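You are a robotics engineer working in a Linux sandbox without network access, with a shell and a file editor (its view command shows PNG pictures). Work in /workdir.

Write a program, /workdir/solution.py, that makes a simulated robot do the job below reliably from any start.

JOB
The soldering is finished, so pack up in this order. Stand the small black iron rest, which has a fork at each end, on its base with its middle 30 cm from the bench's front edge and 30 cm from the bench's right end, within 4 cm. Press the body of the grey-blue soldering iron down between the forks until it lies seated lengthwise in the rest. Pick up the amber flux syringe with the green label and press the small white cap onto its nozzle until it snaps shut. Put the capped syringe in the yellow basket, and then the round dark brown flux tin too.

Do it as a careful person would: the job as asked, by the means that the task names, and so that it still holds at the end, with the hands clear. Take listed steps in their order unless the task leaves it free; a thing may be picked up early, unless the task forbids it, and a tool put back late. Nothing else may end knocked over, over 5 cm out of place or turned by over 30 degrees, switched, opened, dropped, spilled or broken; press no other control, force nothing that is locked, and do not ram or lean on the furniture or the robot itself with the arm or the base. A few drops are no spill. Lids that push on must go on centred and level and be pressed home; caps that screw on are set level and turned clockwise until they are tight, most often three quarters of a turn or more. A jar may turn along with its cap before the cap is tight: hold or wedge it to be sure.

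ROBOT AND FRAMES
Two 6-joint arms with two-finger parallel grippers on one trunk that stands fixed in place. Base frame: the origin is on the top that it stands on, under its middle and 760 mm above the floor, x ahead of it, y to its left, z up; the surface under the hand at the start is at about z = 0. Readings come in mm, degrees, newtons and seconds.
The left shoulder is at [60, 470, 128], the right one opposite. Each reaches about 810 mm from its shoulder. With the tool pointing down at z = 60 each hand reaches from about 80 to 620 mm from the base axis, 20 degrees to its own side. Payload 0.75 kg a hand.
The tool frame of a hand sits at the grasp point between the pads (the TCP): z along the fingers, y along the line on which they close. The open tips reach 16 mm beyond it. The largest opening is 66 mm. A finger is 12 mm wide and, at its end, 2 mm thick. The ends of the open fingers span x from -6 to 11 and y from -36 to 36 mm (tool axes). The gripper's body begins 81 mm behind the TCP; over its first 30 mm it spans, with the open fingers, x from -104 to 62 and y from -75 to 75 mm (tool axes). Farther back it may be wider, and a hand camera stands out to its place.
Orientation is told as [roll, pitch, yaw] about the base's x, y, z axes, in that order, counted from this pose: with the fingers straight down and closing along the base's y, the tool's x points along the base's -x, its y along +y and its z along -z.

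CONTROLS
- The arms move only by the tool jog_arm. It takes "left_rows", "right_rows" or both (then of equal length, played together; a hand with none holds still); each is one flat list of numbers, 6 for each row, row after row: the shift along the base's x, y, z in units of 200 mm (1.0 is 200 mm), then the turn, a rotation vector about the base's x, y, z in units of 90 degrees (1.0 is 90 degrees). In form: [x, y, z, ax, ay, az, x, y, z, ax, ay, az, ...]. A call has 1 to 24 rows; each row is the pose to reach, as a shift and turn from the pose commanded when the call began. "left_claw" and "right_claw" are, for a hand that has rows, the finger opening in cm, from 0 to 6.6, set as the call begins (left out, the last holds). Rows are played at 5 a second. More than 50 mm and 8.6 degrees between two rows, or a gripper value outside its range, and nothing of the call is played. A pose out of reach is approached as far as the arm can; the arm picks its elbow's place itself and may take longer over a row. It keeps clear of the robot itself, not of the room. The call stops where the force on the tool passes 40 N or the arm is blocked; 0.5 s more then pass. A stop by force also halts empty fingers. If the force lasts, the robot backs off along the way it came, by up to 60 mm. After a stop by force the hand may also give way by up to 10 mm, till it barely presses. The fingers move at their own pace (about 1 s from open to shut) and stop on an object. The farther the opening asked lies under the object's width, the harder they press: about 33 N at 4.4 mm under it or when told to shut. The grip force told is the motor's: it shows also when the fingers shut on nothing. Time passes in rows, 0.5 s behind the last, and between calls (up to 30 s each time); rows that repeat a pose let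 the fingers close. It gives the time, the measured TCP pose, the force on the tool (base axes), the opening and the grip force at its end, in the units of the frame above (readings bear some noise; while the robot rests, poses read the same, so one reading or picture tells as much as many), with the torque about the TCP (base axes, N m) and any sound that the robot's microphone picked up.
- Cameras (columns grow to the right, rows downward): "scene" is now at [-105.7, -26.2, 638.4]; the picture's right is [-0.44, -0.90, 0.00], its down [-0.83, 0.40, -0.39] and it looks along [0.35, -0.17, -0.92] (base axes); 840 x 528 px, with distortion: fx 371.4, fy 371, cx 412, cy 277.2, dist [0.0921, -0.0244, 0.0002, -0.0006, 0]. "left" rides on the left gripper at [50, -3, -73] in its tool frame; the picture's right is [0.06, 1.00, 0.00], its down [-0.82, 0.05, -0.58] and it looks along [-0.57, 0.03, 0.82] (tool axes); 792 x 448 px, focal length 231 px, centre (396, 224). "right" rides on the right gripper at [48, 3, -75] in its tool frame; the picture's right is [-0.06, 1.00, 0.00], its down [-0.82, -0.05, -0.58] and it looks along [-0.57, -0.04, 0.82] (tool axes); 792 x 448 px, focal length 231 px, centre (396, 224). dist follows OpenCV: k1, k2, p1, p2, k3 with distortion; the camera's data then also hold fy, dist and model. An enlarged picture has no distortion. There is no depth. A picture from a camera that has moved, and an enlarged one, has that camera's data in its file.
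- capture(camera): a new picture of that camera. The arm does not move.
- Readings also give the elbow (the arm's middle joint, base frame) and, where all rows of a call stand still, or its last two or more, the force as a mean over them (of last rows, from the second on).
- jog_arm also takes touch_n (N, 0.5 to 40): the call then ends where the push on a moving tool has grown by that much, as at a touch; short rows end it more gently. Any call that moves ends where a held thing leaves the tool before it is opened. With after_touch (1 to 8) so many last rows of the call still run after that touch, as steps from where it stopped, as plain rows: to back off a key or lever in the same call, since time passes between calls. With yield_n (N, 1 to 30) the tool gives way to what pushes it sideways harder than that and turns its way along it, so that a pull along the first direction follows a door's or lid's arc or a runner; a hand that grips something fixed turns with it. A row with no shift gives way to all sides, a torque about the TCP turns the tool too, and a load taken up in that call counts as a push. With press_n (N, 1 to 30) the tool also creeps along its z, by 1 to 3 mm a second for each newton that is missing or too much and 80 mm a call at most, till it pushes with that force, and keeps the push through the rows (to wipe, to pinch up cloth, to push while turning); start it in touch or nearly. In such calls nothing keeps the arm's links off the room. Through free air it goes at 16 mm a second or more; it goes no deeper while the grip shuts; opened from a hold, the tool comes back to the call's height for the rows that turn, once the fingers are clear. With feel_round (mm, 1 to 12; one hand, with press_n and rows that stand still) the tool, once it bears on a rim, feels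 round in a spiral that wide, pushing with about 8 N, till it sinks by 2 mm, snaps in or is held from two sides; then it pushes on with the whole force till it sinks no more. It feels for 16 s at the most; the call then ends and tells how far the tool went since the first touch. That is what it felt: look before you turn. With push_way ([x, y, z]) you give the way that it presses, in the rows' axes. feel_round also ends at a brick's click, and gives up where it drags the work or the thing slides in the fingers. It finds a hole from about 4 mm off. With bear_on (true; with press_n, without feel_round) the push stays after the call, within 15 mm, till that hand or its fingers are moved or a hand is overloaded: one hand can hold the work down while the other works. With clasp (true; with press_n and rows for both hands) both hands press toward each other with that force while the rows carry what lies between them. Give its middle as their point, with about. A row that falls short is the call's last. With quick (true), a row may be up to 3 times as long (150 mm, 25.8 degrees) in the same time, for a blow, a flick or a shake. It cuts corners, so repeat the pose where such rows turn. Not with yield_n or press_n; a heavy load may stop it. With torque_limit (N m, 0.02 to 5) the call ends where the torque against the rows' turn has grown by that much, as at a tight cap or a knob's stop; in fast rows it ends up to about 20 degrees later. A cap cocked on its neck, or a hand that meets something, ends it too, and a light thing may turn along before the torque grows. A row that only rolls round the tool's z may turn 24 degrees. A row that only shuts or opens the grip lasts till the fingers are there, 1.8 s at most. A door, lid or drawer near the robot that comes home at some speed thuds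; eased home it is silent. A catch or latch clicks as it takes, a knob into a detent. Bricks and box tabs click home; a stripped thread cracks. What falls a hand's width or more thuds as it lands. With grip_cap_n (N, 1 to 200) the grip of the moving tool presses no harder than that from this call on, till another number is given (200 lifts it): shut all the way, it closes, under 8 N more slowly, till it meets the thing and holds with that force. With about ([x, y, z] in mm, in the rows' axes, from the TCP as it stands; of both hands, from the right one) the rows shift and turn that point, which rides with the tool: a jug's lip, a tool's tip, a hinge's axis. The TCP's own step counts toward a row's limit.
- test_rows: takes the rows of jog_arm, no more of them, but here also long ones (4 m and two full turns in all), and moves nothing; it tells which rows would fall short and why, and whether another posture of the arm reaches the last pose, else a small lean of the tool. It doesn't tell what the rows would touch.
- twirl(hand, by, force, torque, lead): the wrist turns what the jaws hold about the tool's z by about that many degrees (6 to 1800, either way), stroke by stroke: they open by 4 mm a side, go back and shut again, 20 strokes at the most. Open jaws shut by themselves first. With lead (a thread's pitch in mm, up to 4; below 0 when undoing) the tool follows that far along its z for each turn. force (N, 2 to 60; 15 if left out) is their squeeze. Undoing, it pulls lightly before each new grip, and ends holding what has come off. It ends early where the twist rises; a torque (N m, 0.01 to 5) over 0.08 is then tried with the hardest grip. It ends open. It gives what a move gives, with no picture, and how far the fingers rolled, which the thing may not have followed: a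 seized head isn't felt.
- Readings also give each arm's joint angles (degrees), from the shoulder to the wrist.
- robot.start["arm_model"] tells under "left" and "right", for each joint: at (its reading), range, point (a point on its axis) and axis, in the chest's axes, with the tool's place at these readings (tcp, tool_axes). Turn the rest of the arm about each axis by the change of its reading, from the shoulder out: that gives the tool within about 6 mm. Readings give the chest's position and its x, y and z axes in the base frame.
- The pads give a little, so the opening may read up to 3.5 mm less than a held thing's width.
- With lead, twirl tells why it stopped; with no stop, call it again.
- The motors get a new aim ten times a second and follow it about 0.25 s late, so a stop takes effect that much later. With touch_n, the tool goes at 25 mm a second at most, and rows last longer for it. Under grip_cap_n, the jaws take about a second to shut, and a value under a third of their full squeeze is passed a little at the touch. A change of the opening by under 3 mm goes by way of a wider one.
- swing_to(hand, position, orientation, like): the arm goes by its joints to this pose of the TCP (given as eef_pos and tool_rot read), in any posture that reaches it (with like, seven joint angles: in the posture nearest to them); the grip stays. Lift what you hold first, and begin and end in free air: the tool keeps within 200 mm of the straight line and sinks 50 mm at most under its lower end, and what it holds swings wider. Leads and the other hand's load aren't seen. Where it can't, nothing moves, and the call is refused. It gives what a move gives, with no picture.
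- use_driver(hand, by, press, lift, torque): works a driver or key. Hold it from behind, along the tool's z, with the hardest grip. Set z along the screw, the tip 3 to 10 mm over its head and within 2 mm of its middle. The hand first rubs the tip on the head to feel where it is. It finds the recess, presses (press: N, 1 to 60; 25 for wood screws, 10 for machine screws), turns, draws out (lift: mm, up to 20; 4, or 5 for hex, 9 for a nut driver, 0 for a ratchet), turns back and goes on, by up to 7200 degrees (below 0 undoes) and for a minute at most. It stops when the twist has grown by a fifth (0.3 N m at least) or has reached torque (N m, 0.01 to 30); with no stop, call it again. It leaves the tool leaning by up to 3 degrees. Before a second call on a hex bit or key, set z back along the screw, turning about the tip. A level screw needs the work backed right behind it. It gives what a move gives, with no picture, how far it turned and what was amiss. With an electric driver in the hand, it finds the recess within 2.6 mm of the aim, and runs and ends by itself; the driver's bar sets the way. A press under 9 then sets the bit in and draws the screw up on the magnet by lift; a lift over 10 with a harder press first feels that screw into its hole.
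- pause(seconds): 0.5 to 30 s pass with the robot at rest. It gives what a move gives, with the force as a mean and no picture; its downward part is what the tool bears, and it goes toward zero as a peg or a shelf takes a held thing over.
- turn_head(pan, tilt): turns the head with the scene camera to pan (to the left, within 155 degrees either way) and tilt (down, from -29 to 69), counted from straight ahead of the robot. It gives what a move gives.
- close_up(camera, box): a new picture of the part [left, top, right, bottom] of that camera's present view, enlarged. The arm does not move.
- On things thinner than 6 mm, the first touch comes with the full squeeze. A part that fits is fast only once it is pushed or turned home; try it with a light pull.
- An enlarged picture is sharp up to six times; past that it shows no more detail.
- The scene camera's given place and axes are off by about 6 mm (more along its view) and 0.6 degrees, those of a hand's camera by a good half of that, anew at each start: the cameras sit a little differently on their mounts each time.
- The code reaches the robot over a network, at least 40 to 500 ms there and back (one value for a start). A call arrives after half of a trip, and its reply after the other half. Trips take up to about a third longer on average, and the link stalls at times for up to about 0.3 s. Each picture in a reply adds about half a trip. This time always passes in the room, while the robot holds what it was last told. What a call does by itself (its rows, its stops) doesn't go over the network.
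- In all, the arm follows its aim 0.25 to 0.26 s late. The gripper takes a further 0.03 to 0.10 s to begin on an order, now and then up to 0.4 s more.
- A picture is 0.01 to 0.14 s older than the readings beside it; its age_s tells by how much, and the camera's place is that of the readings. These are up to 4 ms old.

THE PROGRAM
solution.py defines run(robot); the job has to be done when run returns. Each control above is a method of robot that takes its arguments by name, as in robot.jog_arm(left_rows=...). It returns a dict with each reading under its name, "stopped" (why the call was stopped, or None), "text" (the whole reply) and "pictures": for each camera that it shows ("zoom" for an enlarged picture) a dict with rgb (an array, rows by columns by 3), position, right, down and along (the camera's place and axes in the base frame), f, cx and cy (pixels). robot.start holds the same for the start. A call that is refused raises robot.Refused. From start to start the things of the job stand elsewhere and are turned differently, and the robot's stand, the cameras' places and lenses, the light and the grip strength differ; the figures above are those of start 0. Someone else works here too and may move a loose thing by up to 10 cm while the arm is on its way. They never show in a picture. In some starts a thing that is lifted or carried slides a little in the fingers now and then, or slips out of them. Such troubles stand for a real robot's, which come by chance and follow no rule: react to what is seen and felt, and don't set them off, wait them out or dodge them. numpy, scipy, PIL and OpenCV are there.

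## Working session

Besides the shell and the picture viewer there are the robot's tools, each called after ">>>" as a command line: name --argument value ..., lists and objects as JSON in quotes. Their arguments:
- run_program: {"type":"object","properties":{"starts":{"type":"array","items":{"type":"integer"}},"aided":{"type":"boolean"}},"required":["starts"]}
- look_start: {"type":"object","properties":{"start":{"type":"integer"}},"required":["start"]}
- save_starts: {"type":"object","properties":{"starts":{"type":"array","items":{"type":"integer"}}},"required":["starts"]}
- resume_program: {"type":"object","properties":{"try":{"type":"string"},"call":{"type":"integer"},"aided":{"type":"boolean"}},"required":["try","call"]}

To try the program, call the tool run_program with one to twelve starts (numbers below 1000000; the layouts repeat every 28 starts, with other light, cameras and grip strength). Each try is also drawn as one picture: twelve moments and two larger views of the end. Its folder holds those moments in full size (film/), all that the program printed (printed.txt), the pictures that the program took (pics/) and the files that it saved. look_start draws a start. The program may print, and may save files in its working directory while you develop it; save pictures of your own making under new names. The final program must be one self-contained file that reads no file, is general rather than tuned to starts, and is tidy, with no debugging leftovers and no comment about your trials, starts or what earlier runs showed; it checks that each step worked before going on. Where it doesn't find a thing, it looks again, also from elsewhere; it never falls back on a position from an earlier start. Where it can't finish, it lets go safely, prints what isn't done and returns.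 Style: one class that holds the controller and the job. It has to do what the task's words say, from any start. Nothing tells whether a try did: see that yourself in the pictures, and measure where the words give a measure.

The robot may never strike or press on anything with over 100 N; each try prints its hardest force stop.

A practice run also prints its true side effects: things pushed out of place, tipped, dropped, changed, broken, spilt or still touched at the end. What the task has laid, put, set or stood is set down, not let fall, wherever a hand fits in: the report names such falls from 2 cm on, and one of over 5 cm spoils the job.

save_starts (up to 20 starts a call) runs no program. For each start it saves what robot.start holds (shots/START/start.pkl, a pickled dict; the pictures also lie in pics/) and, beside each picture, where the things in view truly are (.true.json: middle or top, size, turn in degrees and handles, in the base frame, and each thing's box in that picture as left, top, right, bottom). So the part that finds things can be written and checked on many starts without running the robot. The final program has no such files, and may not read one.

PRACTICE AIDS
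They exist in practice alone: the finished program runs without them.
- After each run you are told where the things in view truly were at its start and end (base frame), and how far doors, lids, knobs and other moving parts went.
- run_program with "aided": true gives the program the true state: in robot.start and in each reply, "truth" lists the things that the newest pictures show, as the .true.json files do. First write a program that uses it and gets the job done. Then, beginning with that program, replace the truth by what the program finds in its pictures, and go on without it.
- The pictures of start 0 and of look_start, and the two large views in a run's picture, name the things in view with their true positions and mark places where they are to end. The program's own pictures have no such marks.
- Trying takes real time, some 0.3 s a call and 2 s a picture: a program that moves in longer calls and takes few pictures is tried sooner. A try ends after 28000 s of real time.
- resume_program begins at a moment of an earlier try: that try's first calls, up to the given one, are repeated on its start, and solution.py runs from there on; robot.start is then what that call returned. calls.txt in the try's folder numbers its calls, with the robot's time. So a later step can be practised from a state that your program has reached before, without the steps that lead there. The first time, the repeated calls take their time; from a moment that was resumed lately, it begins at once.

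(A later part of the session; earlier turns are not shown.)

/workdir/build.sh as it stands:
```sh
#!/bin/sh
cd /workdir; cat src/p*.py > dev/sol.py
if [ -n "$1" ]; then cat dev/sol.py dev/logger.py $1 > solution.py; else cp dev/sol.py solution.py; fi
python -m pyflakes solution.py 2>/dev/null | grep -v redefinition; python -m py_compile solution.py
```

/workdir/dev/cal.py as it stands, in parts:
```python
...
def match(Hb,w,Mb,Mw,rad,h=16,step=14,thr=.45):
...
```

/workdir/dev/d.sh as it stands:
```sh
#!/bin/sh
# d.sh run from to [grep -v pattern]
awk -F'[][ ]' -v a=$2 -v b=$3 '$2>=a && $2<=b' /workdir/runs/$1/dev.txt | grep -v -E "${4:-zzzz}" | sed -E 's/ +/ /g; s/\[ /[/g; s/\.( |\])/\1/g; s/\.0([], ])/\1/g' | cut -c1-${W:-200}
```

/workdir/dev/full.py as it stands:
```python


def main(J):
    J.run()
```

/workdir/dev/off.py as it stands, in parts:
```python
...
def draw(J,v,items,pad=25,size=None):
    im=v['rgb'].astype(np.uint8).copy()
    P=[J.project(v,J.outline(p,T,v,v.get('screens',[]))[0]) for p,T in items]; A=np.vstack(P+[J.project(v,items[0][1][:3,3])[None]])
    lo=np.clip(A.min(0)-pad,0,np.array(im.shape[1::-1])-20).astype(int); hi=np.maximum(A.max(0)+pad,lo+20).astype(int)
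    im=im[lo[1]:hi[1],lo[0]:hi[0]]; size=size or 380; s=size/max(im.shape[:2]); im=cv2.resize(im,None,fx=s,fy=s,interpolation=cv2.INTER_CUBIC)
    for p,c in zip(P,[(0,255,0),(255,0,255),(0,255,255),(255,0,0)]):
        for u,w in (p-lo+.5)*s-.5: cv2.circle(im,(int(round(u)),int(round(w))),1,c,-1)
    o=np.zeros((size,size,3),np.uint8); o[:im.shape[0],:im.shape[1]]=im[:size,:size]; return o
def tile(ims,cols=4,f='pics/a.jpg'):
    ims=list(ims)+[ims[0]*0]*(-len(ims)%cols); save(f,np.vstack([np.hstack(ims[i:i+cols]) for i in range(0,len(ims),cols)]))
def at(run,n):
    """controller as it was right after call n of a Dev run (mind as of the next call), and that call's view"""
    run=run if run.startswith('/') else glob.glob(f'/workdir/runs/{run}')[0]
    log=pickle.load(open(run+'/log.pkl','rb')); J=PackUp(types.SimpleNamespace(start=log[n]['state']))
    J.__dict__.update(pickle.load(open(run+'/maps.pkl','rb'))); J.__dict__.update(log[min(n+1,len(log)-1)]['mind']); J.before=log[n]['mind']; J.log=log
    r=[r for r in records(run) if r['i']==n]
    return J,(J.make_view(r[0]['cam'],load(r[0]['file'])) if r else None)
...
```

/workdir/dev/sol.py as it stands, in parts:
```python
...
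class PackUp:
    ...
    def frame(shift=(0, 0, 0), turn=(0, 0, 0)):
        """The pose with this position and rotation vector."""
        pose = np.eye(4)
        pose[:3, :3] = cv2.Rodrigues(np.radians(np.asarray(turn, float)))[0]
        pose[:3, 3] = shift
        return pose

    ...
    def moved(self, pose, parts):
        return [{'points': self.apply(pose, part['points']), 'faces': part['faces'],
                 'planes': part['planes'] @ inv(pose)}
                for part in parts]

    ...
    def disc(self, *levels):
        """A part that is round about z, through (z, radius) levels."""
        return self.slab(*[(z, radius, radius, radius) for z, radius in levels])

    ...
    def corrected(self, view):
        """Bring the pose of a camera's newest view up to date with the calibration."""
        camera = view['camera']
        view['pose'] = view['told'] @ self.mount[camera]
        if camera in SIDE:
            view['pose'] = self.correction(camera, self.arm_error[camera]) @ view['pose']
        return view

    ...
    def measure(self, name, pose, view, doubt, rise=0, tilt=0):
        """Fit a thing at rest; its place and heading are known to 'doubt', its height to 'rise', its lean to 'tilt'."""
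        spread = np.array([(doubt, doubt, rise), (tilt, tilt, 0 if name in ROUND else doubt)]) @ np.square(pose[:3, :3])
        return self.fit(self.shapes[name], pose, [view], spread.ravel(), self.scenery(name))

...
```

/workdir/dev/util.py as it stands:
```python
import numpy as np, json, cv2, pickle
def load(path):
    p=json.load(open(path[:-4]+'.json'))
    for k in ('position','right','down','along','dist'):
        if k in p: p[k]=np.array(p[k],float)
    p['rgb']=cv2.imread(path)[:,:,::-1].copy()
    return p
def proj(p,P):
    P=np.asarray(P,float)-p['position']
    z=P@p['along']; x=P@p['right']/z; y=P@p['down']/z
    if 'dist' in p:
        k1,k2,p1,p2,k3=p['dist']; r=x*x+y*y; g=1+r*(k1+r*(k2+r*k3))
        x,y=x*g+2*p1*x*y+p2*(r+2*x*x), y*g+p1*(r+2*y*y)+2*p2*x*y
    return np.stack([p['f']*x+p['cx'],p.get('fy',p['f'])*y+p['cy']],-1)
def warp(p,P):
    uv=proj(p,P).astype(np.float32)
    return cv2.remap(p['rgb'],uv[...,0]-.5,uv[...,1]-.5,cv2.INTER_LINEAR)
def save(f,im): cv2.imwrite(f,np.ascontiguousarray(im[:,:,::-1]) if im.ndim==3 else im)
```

View /workdir/pics/a.jpg

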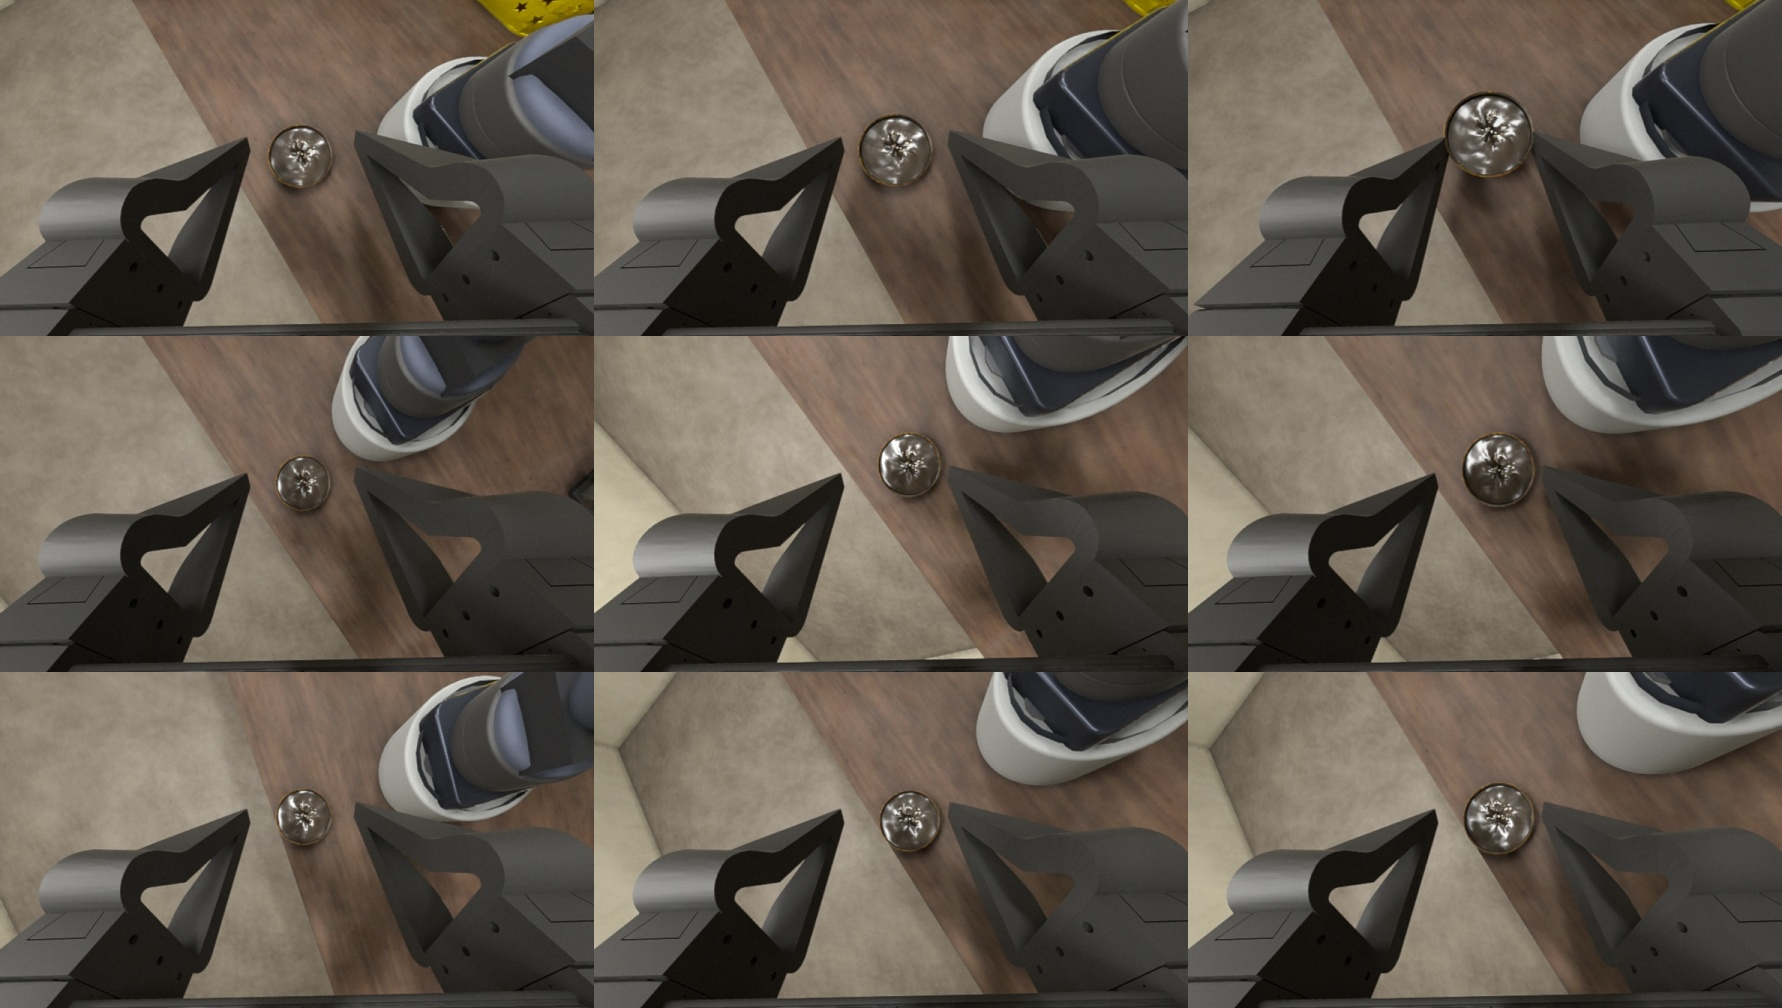

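```bash
cd /workdir && for r in runs/029_start95 runs/023_start39 runs/034_start11?; do echo $r; grep -E "fit place tin" $r/dev.txt | sed -E 's/ +/ /g' | cut -c1-120; done; sed -n '/def register/,/def calibrate_hand/p' src/p2.py
```

```text
runs/029_start95
[181 t363] fit place tin q (0.8,) at [-101. 56. 4.] moved [-0.4 -1.5 -0.8 -0.1 -0. 0. ]
[183 t366] fit place tin q (0.78,) at [-101. 56. 4.] moved [ 0.1 -0.1 -0.6 -0. -0. -0. ]
[202 t439] fit place tin q (0.86,) at [ 39. -119. 3.] moved [ 1. 1.1 0.3 -0. 0. 0. ]
[208 t456] fit place tin q (0.78,) at [ 39. -119. 3.] moved [-0.1 -0.5 0.3 0.1 0.1 -0. ]
[210 t458] fit place tin q (0.76,) at [ 39. -119. 3.] moved [ 0.1 -0.2 -0.2 0.1 0. -0. ]
runs/023_start39
[197 t415] fit place tin q (0.79,) at [-103. 57. 3.] moved [-0.4 0.6 -1.9 0. 0. 0. ] err [-0.9 -0.2 -1.9] tilt 0
[199 t418] fit place tin q (0.81,) at [-103. 57. 2.] moved [-0. 0.6 -1.4 -0.1 0. 0. ] err [-1. 0.4 -3.3] tilt 0
[220 t495] fit place tin q (0.78,) at [ 14. -119. 2.] moved [-1. -0.5 -0.7 0.1 0.1 0. ] err [-0.5 0.4 -2.7] tilt 0
[226 t512] fit place tin q (0.77,) at [ 14. -120. 2.] moved [ 0.7 -0.9 0.2 0.2 0.2 0. ] err [ 0.2 -0.6 -2.5] tilt 0
[228 t515] fit place tin q (0.77,) at [ 14. -120. 3.] moved [-0.2 -0.1 0.3 0.3 0.1 0. ] err [ 0. -0.7 -2.3] tilt 0
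runs/034_start110
[235 t492] fit place tin q (0.74,) at [-64. -95. 3.] moved [ 0.5 -0.3 -2.4 0. 0.2 0. ]
[237 t495] fit place tin q (0.76,) at [-66. -94. 2.] moved [-1.8 0.9 -0.3 0. -0.2 -0. ]
[269 t563] fit place tin q (43, 0.71, 0.82, 0.8) at [-65. -91. 4.] moved [-0.2 0.8 -1.5 -7.7 8.5 0.8]
[272 t575] fit place tin q (0.75,) at [-65. -91. 3.] moved [ 0.1 -0. -0.6 0. -0. -0. ]
[274 t578] fit place tin q (0.73,) at [-64. -92. 2.] moved [ 0.1 -0.3 -1.1 0. -0. -0. ]
runs/034_start111
[165 t357] fit place tin q (0.73,) at [145. -69. 5.] moved [-1.6 0.2 0.3 0.1 -0.1 0. ]
[167 t360] fit place tin q (0.78,) at [147. -69. 3.] moved [ 1.7 0.1 -2.2 -0.1 0.3 0. ]
runs/034_start112
[166 t346] fit place tin q (0.78,) at [115. 11. 3.] moved [ 0.4 -0.1 -2.4 0.1 0.3 0. ]
[169 t351] fit place tin q (0.79,) at [115. 11. 3.] moved [ 0.2 -0.3 0. 0.1 0.2 -0. ]
runs/034_start113
[160 t359] fit place tin q (43, 0.15, 0.43, 0.42) at [188. -51. 5.] moved [0. 0. 0. 0. 0. 0.]
[182 t397] fit place tin q (0.8,) at [210. -97. 2.] moved [ 0.3 -0.1 -2.7 0.1 0. 0. ]
[184 t400] fit place tin q (0.78,) at [209. -97. 2.] moved [-0.2 0.2 -0.1 0.1 0.1 0. ]
runs/034_start114
[189 t415] fit place tin q (0.73,) at [ 3. -116. 3.] moved [-1. 0.2 -2.1 0.2 -0.2 0. ]
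[191 t418] fit place tin q (0.81,) at [ 3. -117. 2.] moved [ 0.3 -0.6 -0.5 0.2 -0.1 0. ]
runs/034_start115
[224 t459] fit place tin q (0.73,) at [114. -41. 4.] moved [-0.8 0.3 -1.1 0. -0.2 0. ]
[226 t462] fit place tin q (0.72,) at [114. -41. 3.] moved [-0.2 -0.2 -0.5 0.2 -0.3 0. ]
runs/034_start116
[165 t323] fit place tin q (0.77,) at [33. 92. 3.] moved [-0.6 0.1 -1.7 -0.1 -0. 0. ]
[168 t328] fit place tin q (0.81,) at [33. 92. 3.] moved [-0.2 0.2 -0.8 0. -0. 0. ]
runs/034_start117
[519 t1256] fit place tin q (0.77,) at [ -92. -104. 6.] moved [ 0.1 -0.5 0.9 0. 0.1 0. ]
[521 t1259] fit place tin q (0.73,) at [ -92. -104. 5.] moved [-0.1 0.1 -0.5 0.1 0. -0. ]
runs/034_start118
[160 t356] fit place tin q (0.84,) at [145. -30. 3.] moved [-1.1 -0.2 -1.9 0. -0. 0. ]
[162 t359] fit place tin q (0.9,) at [145. -30. 3.] moved [ 0.3 -0. -0.6 0. -0. -0. ]
runs/034_start119
[169 t388] fit place tin q (0.72,) at [ 51. -98. 4.] moved [-1.5 -0.4 -1.1 0.1 0. 0. ]
[172 t393] fit place tin q (0.75,) at [ 52. -96. 3.] moved [ 1.1 1.4 -0.8 0.1 -0. -0. ]
    def register(self, view):
        """Correct an arm's model by the grain in its hand's view, as a Kalman filter; note if that worked."""
        hand = view['camera']
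        known, mounted = self.arm_error[hand], view['told'] @ self.mount[hand]
        prior = np.linalg.cholesky(inv(self.arm_covariance[hand] + np.diag(0.08 * ARM_DOUBT) ** 2)).T
        window = self.window(view['pose'][:3, 3], 330)
        cells = self.cells[window]

        def gaps(error):
            return (self.on_bench(self.correction(hand, error) @ mounted, rays) - there) * weights

        def misfit(error, scale):
            off = gaps(error)
            off /= 0.3 * np.hypot(1, norm(off, axis=1, keepdims=True) / scale)
            return np.r_[off.ravel(), prior @ (error - known)]

        for reach, scales in ((14, (6, 2)) if known.any() else (40, (20, 6, 2)), (6, (1,)), (4, (0.5,))):
            pattern, wood = self.grain_of(self.corrected(view), cells, self.wood[window])
            shared = wood & self.wood[window]
            here, there, weights = self.match_grain(cells, pattern, self.grain[window], shared, reach, 13)
            rays = self.apply(inv(view['pose']), here)
            for scale in scales:
                solution = least_squares(misfit, self.arm_error[hand], args=(scale,))
                self.arm_error[hand] = solution.x
        view['placed'] = sum(norm(gaps(solution.x), axis=1) < 0.5) >= max(25, 0.6 * len(rays))
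        if view['placed']:
            self.arm_covariance[hand] = inv(solution.jac.T @ solution.jac)
        else:
            self.arm_error[hand] = known
        self.corrected(view)

    def look(self, hand):
        view = self.capture(hand)
        self.register(view)
        return view

    def calibrate_hand(self, view):
```

```bash
cd /workdir && for s in 117 120 115 110; do echo == $s; grep -n TROUBLE runs/034_start$s/dev.txt | cut -c1-130; done; grep -c "heard: snap" runs/034_start*/dev.txt
```

```text
== 117
18:[39 t71] TROUBLE the rest is not where it was
124:[175 t390] TROUBLE the left hand is held up
178:[257 t587] TROUBLE the left arm was stopped in row 8 (left hand): the held thing left the tool; the commanded pose is now the 
217:[314 t742] TROUBLE the left hand is held up
278:[398 t934] TROUBLE the left arm was stopped in row 8 (left hand): the held thing left the tool; the commanded pose is now the 
== 120
61:[89 t174] TROUBLE the right arm was stopped in row 8 (right hand): the held thing left the tool; the commanded pose is now the 
87:[121 t232] TROUBLE the right hand missed its grip
== 115
54:[84 t164] TROUBLE the iron has not gone between the forks
== 110
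28:[48 t86] TROUBLE the right arm was stopped in row 11 (right hand): the held thing left the tool; the commanded pose is now the 
71:[103 t202] TROUBLE the right arm was stopped in row 6 (right hand): the held thing left the tool; the commanded pose is now the
177:[243 t509] TROUBLE the right arm was stopped in row 8 (right hand): the held thing left the tool; the commanded pose is now th
runs/034_start110/dev.txt:1
runs/034_start111/dev.txt:1
runs/034_start112/dev.txt:1
runs/034_start113/dev.txt:1
runs/034_start114/dev.txt:1
runs/034_start115/dev.txt:1
runs/034_start116/dev.txt:1
runs/034_start117/dev.txt:1
runs/034_start118/dev.txt:1
runs/034_start119/dev.txt:1
runs/034_start120/dev.txt:1
runs/034_start123/dev.txt:1
```

```bash
cd /workdir && sed -n '/def outline/,$p' src/p2.py | head -90
```

```text
    def outline(self, parts, pose, view, screens):
        """Points on the visible outlines of the parts, and the outlines' normals in the picture."""
        points, normals = [], []
        spacing = norm(np.ptp(np.vstack([part['points'] for part in parts]), axis=0)) ** 0.5 / 7
        for part in parts:
            corners = self.apply(pose, part['points'])
            ring = corners[cv2.convexHull(self.project(view, corners).astype(np.float32), returnPoints=False).ravel()]
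            ring = np.vstack([ring, ring[0]])
            run = np.r_[0, np.cumsum(norm(np.diff(ring, axis=0), axis=1))]
            marks = np.arange(spacing / 2, run[-1], spacing)
            points.append(np.column_stack([np.interp(marks, run, column) for column in ring.T]))
            along = np.diff(self.project(view, ring), axis=0)[np.searchsorted(run, marks) - 1]
            normals.append(along[:, ::-1] * (1, -1) / (norm(along, axis=1, keepdims=True) + 1e-9))
        points, normals = np.vstack(points), np.vstack(normals)
        visible = self.within(view, self.project(view, points))
        for place, screen, margin in [(pose, parts, -0.2), *((*screen, 0.7) for screen in screens)]:
            for part in screen:
                visible &= ~self.hidden(view['pose'][:3, 3], points, place, part, margin)
        return points[visible], normals[visible]

    def edge_profiles(self, points, normals, pose, view, reach, tolerance):
        """For each outline point: how edge-like the view is along its normal, and how a change of pose moves it."""
        scale = view['focal'][0] / np.median(self.apply(inv(view['pose']), points)[:, 2])
        step = max(0.5, 0.12 * scale)
        count = int(min(reach * scale / step, 300)) + 6
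        pixels = self.project(view, points)
        lines = pixels[:, None] + normals[:, None] * step * np.arange(-count, count + 1)[:, None]
        sideways = normals[:, None, ::-1] * (2 * step, -2 * step)
        image = self.blur(view['rgb'], 1.2 * step)
        tones = self.tones(np.mean([self.sample(image, lines + k * sideways) for k in (-1, 0, 1)], axis=0))
        change = np.pad(norm((tones[:, 4:] - tones[:, :-4]) * (1, 1.25, 2.5), axis=2), ((0, 0), (2, 2)))
        peaks = (change >= cv2.dilate(change, np.ones((1, 5)))) * change ** 3 / (change ** 3 + 0.09 ** 3)
        width = max(tolerance * scale / step, 1.8)
        profiles = np.max([np.roll(peaks, k, axis=1) * np.exp(-0.5 * (k / width) ** 2)
                           for k in range(-int(2.5 * width), int(2.5 * width) + 1)], axis=0)
        profiles[:, (0, -1)] = 0
        local = self.apply(inv(pose), points)
        slopes = [((self.project(view, self.apply(pose @ self.frame(d[:3], d[3:]), local)) - pixels) * normals).sum(1)
                  for d in np.eye(6) * 0.1]
        return profiles.astype(np.float32), np.array(slopes) / (0.1 * step)

    def fit(self, parts, pose, views, spread, screens):
        """The pose near a guess at which the parts' outlines lie on edges, and the share of them that does.

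        The spread tells how far the guess may be off, as shifts and turns along the guess's own axes.
        """
        guess, spread, total, quality = pose, np.array(spread, float), np.zeros(6), 0.0
        for share, tolerance in ((1, 1.0), (0.4, 0.6), (0.15, 0.4)):
            reach = 3 + 3 * share * spread.max()
            outlines = [self.outline(parts, pose, view, screens) for view in views]
            evidence = [self.edge_profiles(points, normals, pose, view, reach, tolerance)
                        for view, (points, normals) in zip(views, outlines) if len(points)]
            count = sum(len(profiles) for profiles, _ in evidence)
            if count < 12:
                return guess, 0.0
            mean, scatter = np.zeros(6), np.diag(spread * share)
            for _ in range(7):
                tries = mean + self.random.normal(size=(1200, len(scatter))) @ scatter
                scores = sum(self.sample(profiles, np.dstack(np.broadcast_arrays(
                    tries @ slopes + profiles.shape[1] // 2, np.arange(len(profiles))))).sum(1)
                    for profiles, slopes in evidence) / count
                best = np.argsort(0.004 * (((total + tries) / (spread + 1e-9)) ** 2).sum(1) - scores)[:40]
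                mean, quality = tries[best[:5]].mean(0), scores[best[0]]
                scatter = (tries[best] - mean) / np.sqrt(len(best))
            total += mean
            pose = guess @ self.frame(total[:3], total[3:])
        return pose, float(quality)

    @staticmethod
    def best(fits):
        return max(fits, key=lambda found: found[1])
```

```bash
cd /workdir && W=170 dev/d.sh 034_start117 150 260 'fit (spot|confirm) True (basket|iron|rest|tin)'; echo; W=170 dev/d.sh 034_start120 86 150 'fit (spot|confirm) True (basket|syringe|cap|tin)'
```

```text
[150 t330] claw right 36 -> 35.7 0.1 at [-13.1 -201.3 5.3]
[151 t333] slide right [0 0 45] left [-0.8 -0.1 -0.8 -0.1 0.1 -0.3] F [0.6, -0.7, -8.5] 
[152 t333] fit place syringe q (0.66,) at [-13 -200 9] moved [-0.3 -1.5 0.3 -0.1 0 -0.1]
[153 t338] travel right [230 -360 178.2] rpy[-180 0 -147] q [33 -29 124 0 85 -0] left [0.2 2.1 0.8 0.2 -0.4 0.2]
[154 t340] claw right 33 -> 32.7 0.1 at [229.8 -362.1 178.6]
[156 t348] travel right [120 -199.1 47.5] rpy[180 0 0] q [78 -6 130 -0 56 -102] left [-0.8 -0.8 0.4 1.1 -0.8 0.1]
[157 t348] fit place cap q (0.84,) at [119 -199 6] moved [-0.6 -0 -0.5 -0.1 0 0 ]
[158 t351] slide right [-1.5 -1.6 -23.1] left [1.1 -0 0.7 0.3 -0.4 -0.4] F [2.1, 0.9, 6.8] 
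[159 t351] fit place cap q (0.86,) at [119 -199 5] moved [-0.1 0 -0.2 -0.1 0 0 ]
[160 t355] slide right [1.4 0.1 -21.5] left [0.2 1.1 -0.5 -0.3 0 -0.1] F [0.8, 2.4, 6.1] 
[161 t356] claw right 0 -> 11.4 32.8 at [119 -201.2 0.9]
[162 t359] slide right [0 0 22] left [-0.3 -1.2 -0.3 -0.2 0.1 0 ] F [0.6, -1.2, -9.3] 
[163 t359] fit load cap q (0.73,) at [119 -199 27] moved [-1.2 -1.3 -0.6 0 0 -0 ]
[167 t370] travel right [-110 -345 24.1] rpy[-180 0 105] q [144 -15 145 -0 50 -141] left [-1.4 0.9 1.5 0.6 0.4 -0.1]
[168 t372] claw left 36 -> 36 0.1 at [232.3 360.2 176.9]
[171 t384] travel left [-5 -179.5 49 ] rpy[179.9 30.6 68.5] q [93 45 56 12 50 -24] left [-1.6 -1.3 2.6 -0.3 0.1 -0.4]
[172 t384] fit place syringe q (0.8,) at [-13 -200 9] moved [-0.1 0.3 -0.1 0.1 -0 -0.3]
[173 t388] slide left [-2.3 0.6 -21 ] left [0.2 0.4 0.4 0.2 0.1 -0.1] F [0.3, -1.1, 5] 
[174 t388] fit place syringe q (0.77,) at [-13 -200 9] moved [0 0 0 0 0 0]
[175 t390] jog_arm TEXT ["left hand out of reach, approached as far as the arm can: row 3 (row 3: the arm would meet the robot's body; short by 9 mm and 0 degrees)"] None
[175 t390] slide left [0.1 0.5 -21.6] left [0.2 -0.3 -16 0.1 0.2 0.1] F [0.3, -4.6, 4.9] 
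[175 t390] TROUBLE the left hand is held up
[176 t392] slide right [-3.1 2.3 3 ] left [0.9 -1.2 -1.4 -0.3 -0.4 0.4] F [2.2, 0, -5.4] 
[177 t394] slide left [-0 -1.2 30 ] left [1.6 1 -0.3 -0.4 0.2 0.6] F [-0.8, -3.7, -7.8] 
[180 t406] travel left [230 360 178.2] rpy[180 0 147] q [33 -29 124 -0 85 -0] left [1.5 -0.3 -0.1 -0.5 -0.8 0.3]
[185 t425] travel right [-85.7 -294 25.1] rpy[179.9 -0 164.7] q [129 -12 142 -0 50 145] left [0.6 0.8 -0.5 -0.4 -0.1 0.3]
[186 t425] fit load cap q (0.89,) at [-87 -294 28] moved [0.4 1.2 -0.9 -0 0 -0 ]
[187 t428] slide right [1.7 -1.3 -12.7] left [0 1 0.1 0 -0.3 0.3] F [-2.6, 0.2, 6.2] 
[188 t431] slide right [0 1 -8.9] left [-1 -0.1 1.2 0.2 0.4 -0.1] F [0.7, 0, 5.8] 
[191 t437] claw right 33 -> 33.4 0.1 at [-84.6 -295.4 1.6]
[192 t440] slide right [0 0 45] left [1.8 -1.9 -1.5 -0.3 -0.5 -0.2] F [0.9, 0.8, -8.9] 
[193 t440] fit place cap q (0.89,) at [-84 -295 5] moved [-0.4 0.6 0.8 0 -0.1 0 ]
[194 t446] travel right [230 -360 178.2] rpy[-180 0 -147] q [33 -29 124 0 85 -0] left [-0.3 0.4 -0.4 0.7 -1.5 0.4]
[202 t446] fit confirm False syringe q (0.55,)
[204 t446] fit spot True syringe q (4, 0.81, 0.81, 0.73) at [-13 -199 9]
[208 t446] fit confirm True cap q (0.91,) at [-85 -296 5] moved [-0.5 -0.5 -0 0 0 0 ]
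[209 t458] claw right 36 -> 36.4 0.1 at [231.2 -360.8 180.8]
[211 t468] travel right [-13 -199.3 48.5] rpy[180 0 68.4] q [106 -6 130 -0 56 -143] left [0.6 0.9 1.7 1.8 0.2 0.1]
[212 t468] fit place syringe q (0.72,) at [-13 -200 7] moved [0.1 -0.2 -1.5 -0.1 0 0.1]
[213 t472] slide right [0.5 0.7 -23.1] left [0.5 -0.6 -1.1 0.1 -0.1 -0.5] F [-1.1, 1.5, 7.2] 
[214 t472] fit place syringe q (0.73,) at [-13 -199 8] moved [-0.1 0 0.3 -0.2 0 -0.2]
[215 t475] slide right [0.4 -0.7 -22.9] left [0.2 -0.2 0.3 0.1 0 -0.2] F [-0.7, 2.1, 6] 
[216 t477] claw right 0 -> 15.8 33.1 at [-12.8 -199.8 1.2]
[217 t480] slide right [0 0 22] left [0.3 -0.5 -0.4 -0.2 -0.1 -0.1] F [-1.2, -0.1, -9.3] 
[218 t480] fit load syringe q (18, 0.73, 0.74, 0.73) at [-13 -200 29] moved [0.2 -0.8 -1.3 -2.4 2.2 0.4]
[220 t486] travel right [-34.6 -169.4 28.7] rpy[178.6 -3 53.7] q [110 2 125 -4 53 -121] left [-2.2 0.3 1.3 -0 0.3 0.1]
[221 t486] fit load syringe q (18, 0.73, 0.75, 0.73) at [-33 -170 33] moved [-0.4 -0.1 -0.4 -0.2 0.3 0.1]
[222 t491] slide right [-2 0.3 -12.6] left [1 0.7 -0.4 0 -0.1 0.2] F [0.9, 2.1, 5.6] 
[223 t493] slide right [1 0.7 -9.4] left [0.9 0.3 0.5 -0.1 -0 -0.1] F [-0.3, 0.2, 4.9] 
[226 t499] claw right 36 -> 35.7 0 at [-36.2 -169 5 ]
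[227 t502] slide right [0 0 45] left [1 -0.7 -1.2 -0 -0 0.3] F [1.5, -0.2, -9.1] 
[228 t502] fit place syringe q (0.74,) at [-36 -169 7] moved [0.5 1.3 -0.6 -0.1 0.1 0.2]
[230 t513] travel right [230 -360 178.2] rpy[-180 0 -147] q [33 -29 124 0 85 -0] left [2.7 0.2 0.7 1.4 -1.1 -0.7]
[231 t515] claw right 33 -> 32.5 0.1 at [227.1 -360.3 177.6]
[232 t520] travel right [-84.7 -296 46.5] rpy[-179.8 0.6 164.9] q [129 -15 140 -0 56 145] left [-3.2 1.5 0.5 1.3 1.6 -0.1]
[233 t520] fit place cap q (0.9,) at [-84 -295 5] moved [0.5 0.6 0.2 0.1 -0 0 ]
[234 t523] slide right [-2.3 2.7 -22.4] left [0.8 0.3 -1 -0.1 -0.1 0 ] F [-1.1, 1.5, 6.9] 
[235 t523] fit place cap q (0.83,) at [-84 -295 5] moved [-0 -0 0 0 -0 0]
[236 t527] slide right [1 0.4 -22.7] left [0.4 0.5 0 -0.1 -0 0.2] F [-1.7, 1, 7.9] 
[237 t528] claw right 0 -> 11.4 33.1 at [-84.3 -296 1.5]
[238 t531] slide right [0 0 22] left [-0.1 -0.9 0.4 0.2 0 -0.2] F [-1.3, -1, -8.8] 
[239 t531] fit load cap q (0.78,) at [-84 -294 26] moved [0.3 0.5 -0.6 -0 0 0 ]
[245 t551] travel right [-110 -345 24.9] rpy[-180 0 105] q [144 -16 145 0 50 -141] left [-0.9 -0.1 0.1 0 0.3 0.1]
[246 t552] claw left 36 -> 36 0.1 at [226.7 362.7 179.6]
[251 t576] travel left [-22.9 -151.5 48.6] rpy[180 30.2 54.1] q [92 42 62 21 52 -43] left [0.2 0.4 2.5 -0.2 -0.3 -0.3]
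[252 t576] fit place syringe q (0.76,) at [-36 -169 8] moved [-0.3 -0.2 1.1 0 0 -0 ]
[253 t579] slide left [-0.3 0.4 -20.3] left [0.1 -0.9 -0.8 0.2 -0 0.2] F [0.9, 4.7, 5.1] 
[254 t579] fit place syringe q (0.79,) at [-36 -169 9] moved [0.3 0.4 0.4 -0 0 -0 ]
[255 t582] slide left [0.7 -0.2 -22.7] left [-0.1 -1.2 0.4 -0.2 0.2 0.1] F [-0.7, -4.2, 5.3] 
[256 t584] claw left 0 -> 15.8 33.4 at [-21.8 -150.8 3.2]
[257 t587] jog_arm TEXT ['stopped in row 8 (left hand): the held thing left the tool; the commanded pose is now the measured one'] stopped in row 8 (left hand): the held 
[257 t587] TROUBLE the left arm was stopped in row 8 (left hand): the held thing left the tool; the commanded pose is now the measured one
[258 t589] slide right [-2.8 0.7 2 ] left [0.9 -1 -1.8 -0.3 -0.2 0.3] F [1, 1.2, -7.8] 
[259 t591] claw left 25 -> 25.1 0.1 at [-22.6 -152.5 24.8]
[260 t594] slide left [-0.3 1 23.8] left [0.7 4.8 -10.3 1.3 -0.1 0.1] F [1.2, -1.5, -8.3] 

[86 t167] slide right [-0.7 0.5 -22 ] left [0.3 0.5 -1.6 0.4 -0.1 0.2] F [-1.6, 0.2, 7.3] 
[87 t169] slide right [0.3 0.5 -1.6] left [-0.1 0.1 0.3 -0.1 -0.1 -0.2] F [-1.3, 0.7, 6.9] 
[88 t171] claw right 0 -> 19.3 24.9 at [23 -278.1 0.9]
[89 t174] jog_arm TEXT ['stopped in row 8 (right hand): the held thing left the tool; the commanded pose is now the measured one'] stopped in row 8 (right hand): the held
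[89 t174] TROUBLE the right arm was stopped in row 8 (right hand): the held thing left the tool; the commanded pose is now the measured one
[90 t176] claw right 27 -> 27 0 at [24.5 -279 22.6]
[91 t178] slide right [-0.6 -0.2 24 ] left [0.5 -0.3 2.3 0.5 0 -0 ] F [0, 0.8, -10] 
[92 t180] slide left [0.8 -2.4 -3 ] left [-0 0.4 0.9 0.2 -0.4 -0.2] F [1.1, 0.5, 7] 
[93 t186] travel right [230 -360 178.2] rpy[-180 0 -147] q [33 -29 124 0 85 -0] left [-0.5 -0.4 0.6 1 0.3 -0.1]
[97 t186] fit confirm False iron q (0.26,)
[99 t186] fit spot True iron q (4, 0.4, 0.65, 0.65) at [16 -277 8]
[101 t186] fit confirm True rest q (0.76,) at [235 -270 0] moved [-0 0.7 0 -0 -0 0.3]
[103 t186] fit confirm False syringe q (0.56,)
[110 t200] claw right 33 -> 33 0.1 at [231.5 -359.7 180.1]
[111 t205] travel right [23.1 -282 70 ] rpy[180 0 -36.2] q [102 -25 142 0 62 -42] left [0.7 1.8 -2.7 0.3 -0.5 0.3]
[112 t205] fit place iron90 q (79, 0.83, 0.83, 0.8) at [15 -277 13] moved [-0.9 -0.5 4.8 -7.1 4.6 0.2]
[113 t218] claw right 33 -> 33 0 at [22.4 -285 70.7]
[114 t221] travel right [21.7 -283.1 52.9] rpy[171.6 -0.4 -36 ] q [96 -18 141 6 63 -51] left [-0.1 0 -0.1 -0.2 -0.3 0 ]
[115 t221] fit place iron90 q (0.66,) at [15 -277 15] moved [-0.2 -0 1.9 -0.3 0.2 0.3]
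[116 t224] slide right [-0.3 0.3 -21.5] left [-0.7 0.2 1 -0.2 0.2 0.5] F [1, 0.6, 6.5] 
[117 t224] register right False [0 0 0 0 0 0]
[117 t224] fit place iron90 q (0.67,) at [14 -277 19] moved [-0.3 0.5 3.6 0 -0.1 -0.2]
[118 t227] slide right [-1 0.7 -17.5] left [0.5 -0.1 1.2 0.2 -0.3 -0.6] F [0.9, 1.4, 7] 
[119 t229] slide right [0.5 -0.1 1.2] left [-0.4 1 -0.5 0.2 -0 -0.1] F [-0.6, 12.4, -6.1] 
[120 t230] claw right 0 -> 0 19.6 at [21.9 -282.8 15.5]
[121 t232] claw right 33 -> 33 0 at [21.4 -283.5 15.9]
[121 t232] TROUBLE the right hand missed its grip
[122 t234] slide right [0.3 0.4 37 ] left [-1 -1 -0.6 -0.1 0.3 0.1] F [-1.3, 2, -9.2] 
[123 t240] travel right [230 -360 178.2] rpy[-180 0 -147] q [33 -29 124 0 85 -0] left [-0.1 -0.6 0.4 0.8 0.1 -0.2]
[127 t240] fit confirm False iron90 q (0.53,)
[129 t240] fit spot True iron90 q (4, 0.6, 0.79, 0.79) at [11 -284 8]
[131 t240] fit confirm True rest q (0.76,) at [235 -270 0] moved [0 0 0 0 0 -0]
[133 t240] fit confirm False syringe q (0.56,)
[140 t250] claw right 33 -> 33 0.1 at [230.6 -359.1 179.8]
[141 t256] travel right [6.5 -280.7 70 ] rpy[180 0 -37.4] q [106 -24 142 0 62 -36] left [1.2 2.3 -0.9 0.8 -0.9 0.1]
[142 t256] fit place iron90 q (79, 0.8, 0.84, 0.84) at [13 -286 12] moved [2.2 -1.6 3.7 -6.4 6.1 -0.3]
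[143 t263] claw right 33 -> 33 0 at [5.4 -283.9 69.7]
[144 t265] travel right [20 -292 51.6] rpy[171.2 1 -37.7] q [95 -20 143 8 63 -51] left [0.3 -0.9 -0.1 -0.5 0.2 0.1]
[145 t265] fit place iron90 q (0.8,) at [10 -283 7] moved [-3.2 3.3 -5 0.1 -0.3 -0.1]
[146 t268] slide right [-2.7 2.2 -26.1] left [-0.5 0.9 -0.3 -0.5 -0.1 0.3] F [2.2, 1.3, 8.1] 
[147 t268] fit place iron90 q (0.79,) at [10 -283 7] moved [0.1 -0.2 -0.7 -0 -0.1 0 ]
[148 t271] slide right [-0.8 1.2 -22.4] left [1.1 -0.3 1.4 0 -0 -0 ] F [0.7, 0.8, 7.3] 
[149 t273] slide right [1.1 -0.3 1.4] left [-0.1 2.5 1 0.8 0.2 -0.4] F [-3.2, 6.7, -8.2] 
[150 t275] slide right [-0.1 2.5 1 ] left [-0.3 0.9 -0.5 0.2 -0.2 -0.1] F [-1.8, 5.8, -4.5] 
```

```bash
cd /workdir; cat > dev/t90.py <<'E'
from off import *
ims=[]
for run,ns,name in (('034_start120',(112,115,117,142,145,147),'iron'),('034_start123',(197,236),'tin'),('034_start118',(162,),'tin'),('034_start112',(169,),'tin'),('034_start113',(184,),'tin'),('034_start119',(172,),'tin')):
    for n in ns:
        J,v=at(run,n); 
        for k,r in J.rolls.items(): J.shapes[k]=J.moved(J.frame(turn=(r,0,0)),J.shapes[k])
        J.corrected(v)
        ims.append(draw(J,v,[(J.shapes[name],J.places[name])],pad=15,size=420))
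tile(ims,4)
E
./build.sh dev/full.py; python dev/t90.py
```

```text
(no output)
```

View /workdir/pics/a.jpg

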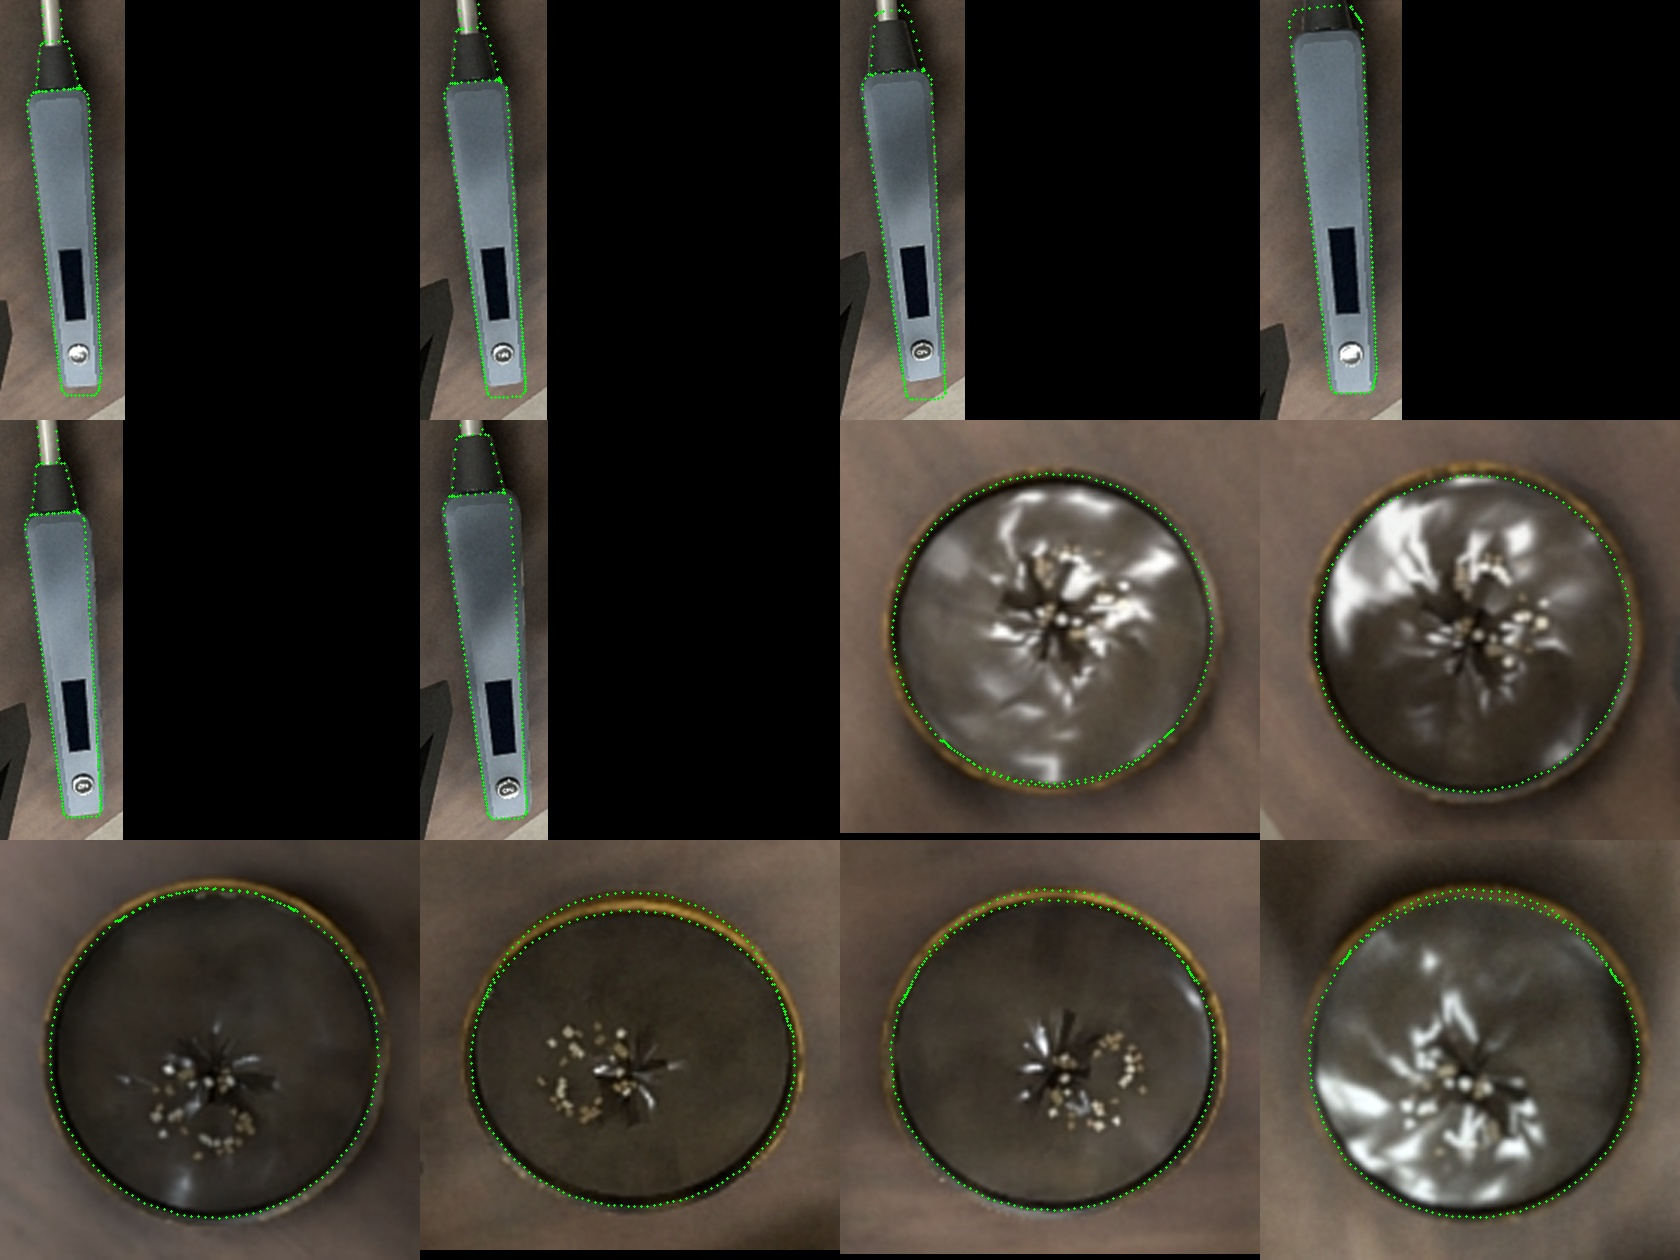

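```bash
cd /workdir && cat > dev/t91.py <<'E'
from off import *
import re as RE
cases=[]
for f in sorted(glob.glob('runs/03[24]_start*/dev.txt')+glob.glob('runs/029_start*/dev.txt')):
    for l in open(f):
        m=RE.match(r'\[(\d+) t\d+\] +fit place tin q \(0\.',l)
        if m: cases.append((f.split('/')[1],int(m[1])))
cases=[c for c in cases if not (c[0]=='034_start123' and c[1]>200) and not (c[0]=='034_start110' and c[1]>260)][::2]
V=[]
for run,n in cases:
    J,v=at(run,n); J.corrected(v); V.append((J,v))
print(len(V))
models={'old':lambda J:[J.disc((-5, 26), (4, 26)), J.disc((4, 26.2), (5, 26.2))],
 'a':lambda J:[J.disc((-5, 26.5), (5, 26.5)), J.disc((5, 25.5), (5.1, 25.5))],
 'b':lambda J:[J.disc((-5, 26), (4, 26)), J.disc((4, 25.6), (5, 25.6))],
 'c':lambda J:[J.disc((-5, 25.5), (4.5, 26.5)), J.disc((4.5, 25.6), (4.6, 25.6))],
 'd':lambda J:[J.disc((-5, 25.6), (4, 25.6)), J.disc((4, 25.7), (4.5, 25.7))],
 'e':lambda J:[J.disc((-5, 25.7), (4.5, 25.7))],
 }
for k,m in models.items():
    out=[]
    for J,v in V:
        J.shapes['tin']=m(J); p=J.places['tin'].copy(); p[2,3]=5; p[:3,:3]=np.eye(3)
        a,q=J.measure('tin',p,v,3,1,.3); b,qb=J.measure('tin',p,v,3,0,0); c,qc=J.measure('tin',p,v,3,3,6)
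        out.append([a[2,3],q,qb,*(b-a)[:2,3],c[2,3],np.degrees(np.arccos(c[2,2])),qc])
    out=np.array(out); print(k,out.mean(0),out.std(0))
E
python dev/t91.py; python - <<'E'
import json,glob
for f in glob.glob('/workdir/shots/0/pics/*scene*.true.json')+glob.glob('/workdir/shots/0/*scene*.true.json'):
    d=json.load(open(f)); d=d if isinstance(d,list) else d.get('things',d)
    print([t for t in d if 'tin' in t['name']])
E
```

```text
32
old [ 3.35  0.77  0.67 -0.29 -0.34  2.92  3.67  0.82] [0.95 0.04 0.06 1.25 0.86 1.31 1.85 0.03]
a [ 3.31  0.69  0.63 -0.25 -0.22  1.81  3.48  0.73] [0.68 0.04 0.04 1.16 0.69 1.44 2.19 0.04]
b [ 4.72  0.79  0.77  0.02 -0.01  3.49  2.68  0.82] [0.55 0.04 0.04 0.36 0.12 1.6  2.66 0.03]
c [ 4.15  0.7   0.68  0.02 -0.11  2.81  3.81  0.72] [0.46 0.03 0.03 0.33 0.23 0.87 1.41 0.03]
d [5.02 0.77 0.76 0.01 0.04 4.42 3.5  0.82] [0.58 0.04 0.04 0.39 0.5  1.42 2.03 0.03]
e [ 4.88  0.8   0.79 -0.17 -0.13  4.04  2.32  0.83] [0.72 0.04 0.04 0.39 0.69 1.52 1.85 0.03]
[{'name': 'burnt flux tin', 'centre': [115.0, 11.0, 5.0], 'size': [53.0, 52.0, 10.0], 'yaw': -12.0, 'tilt': 0, 'foot_top_z': [0.0, 10.0], 'box': [324, 303, 355, 334]}]
```

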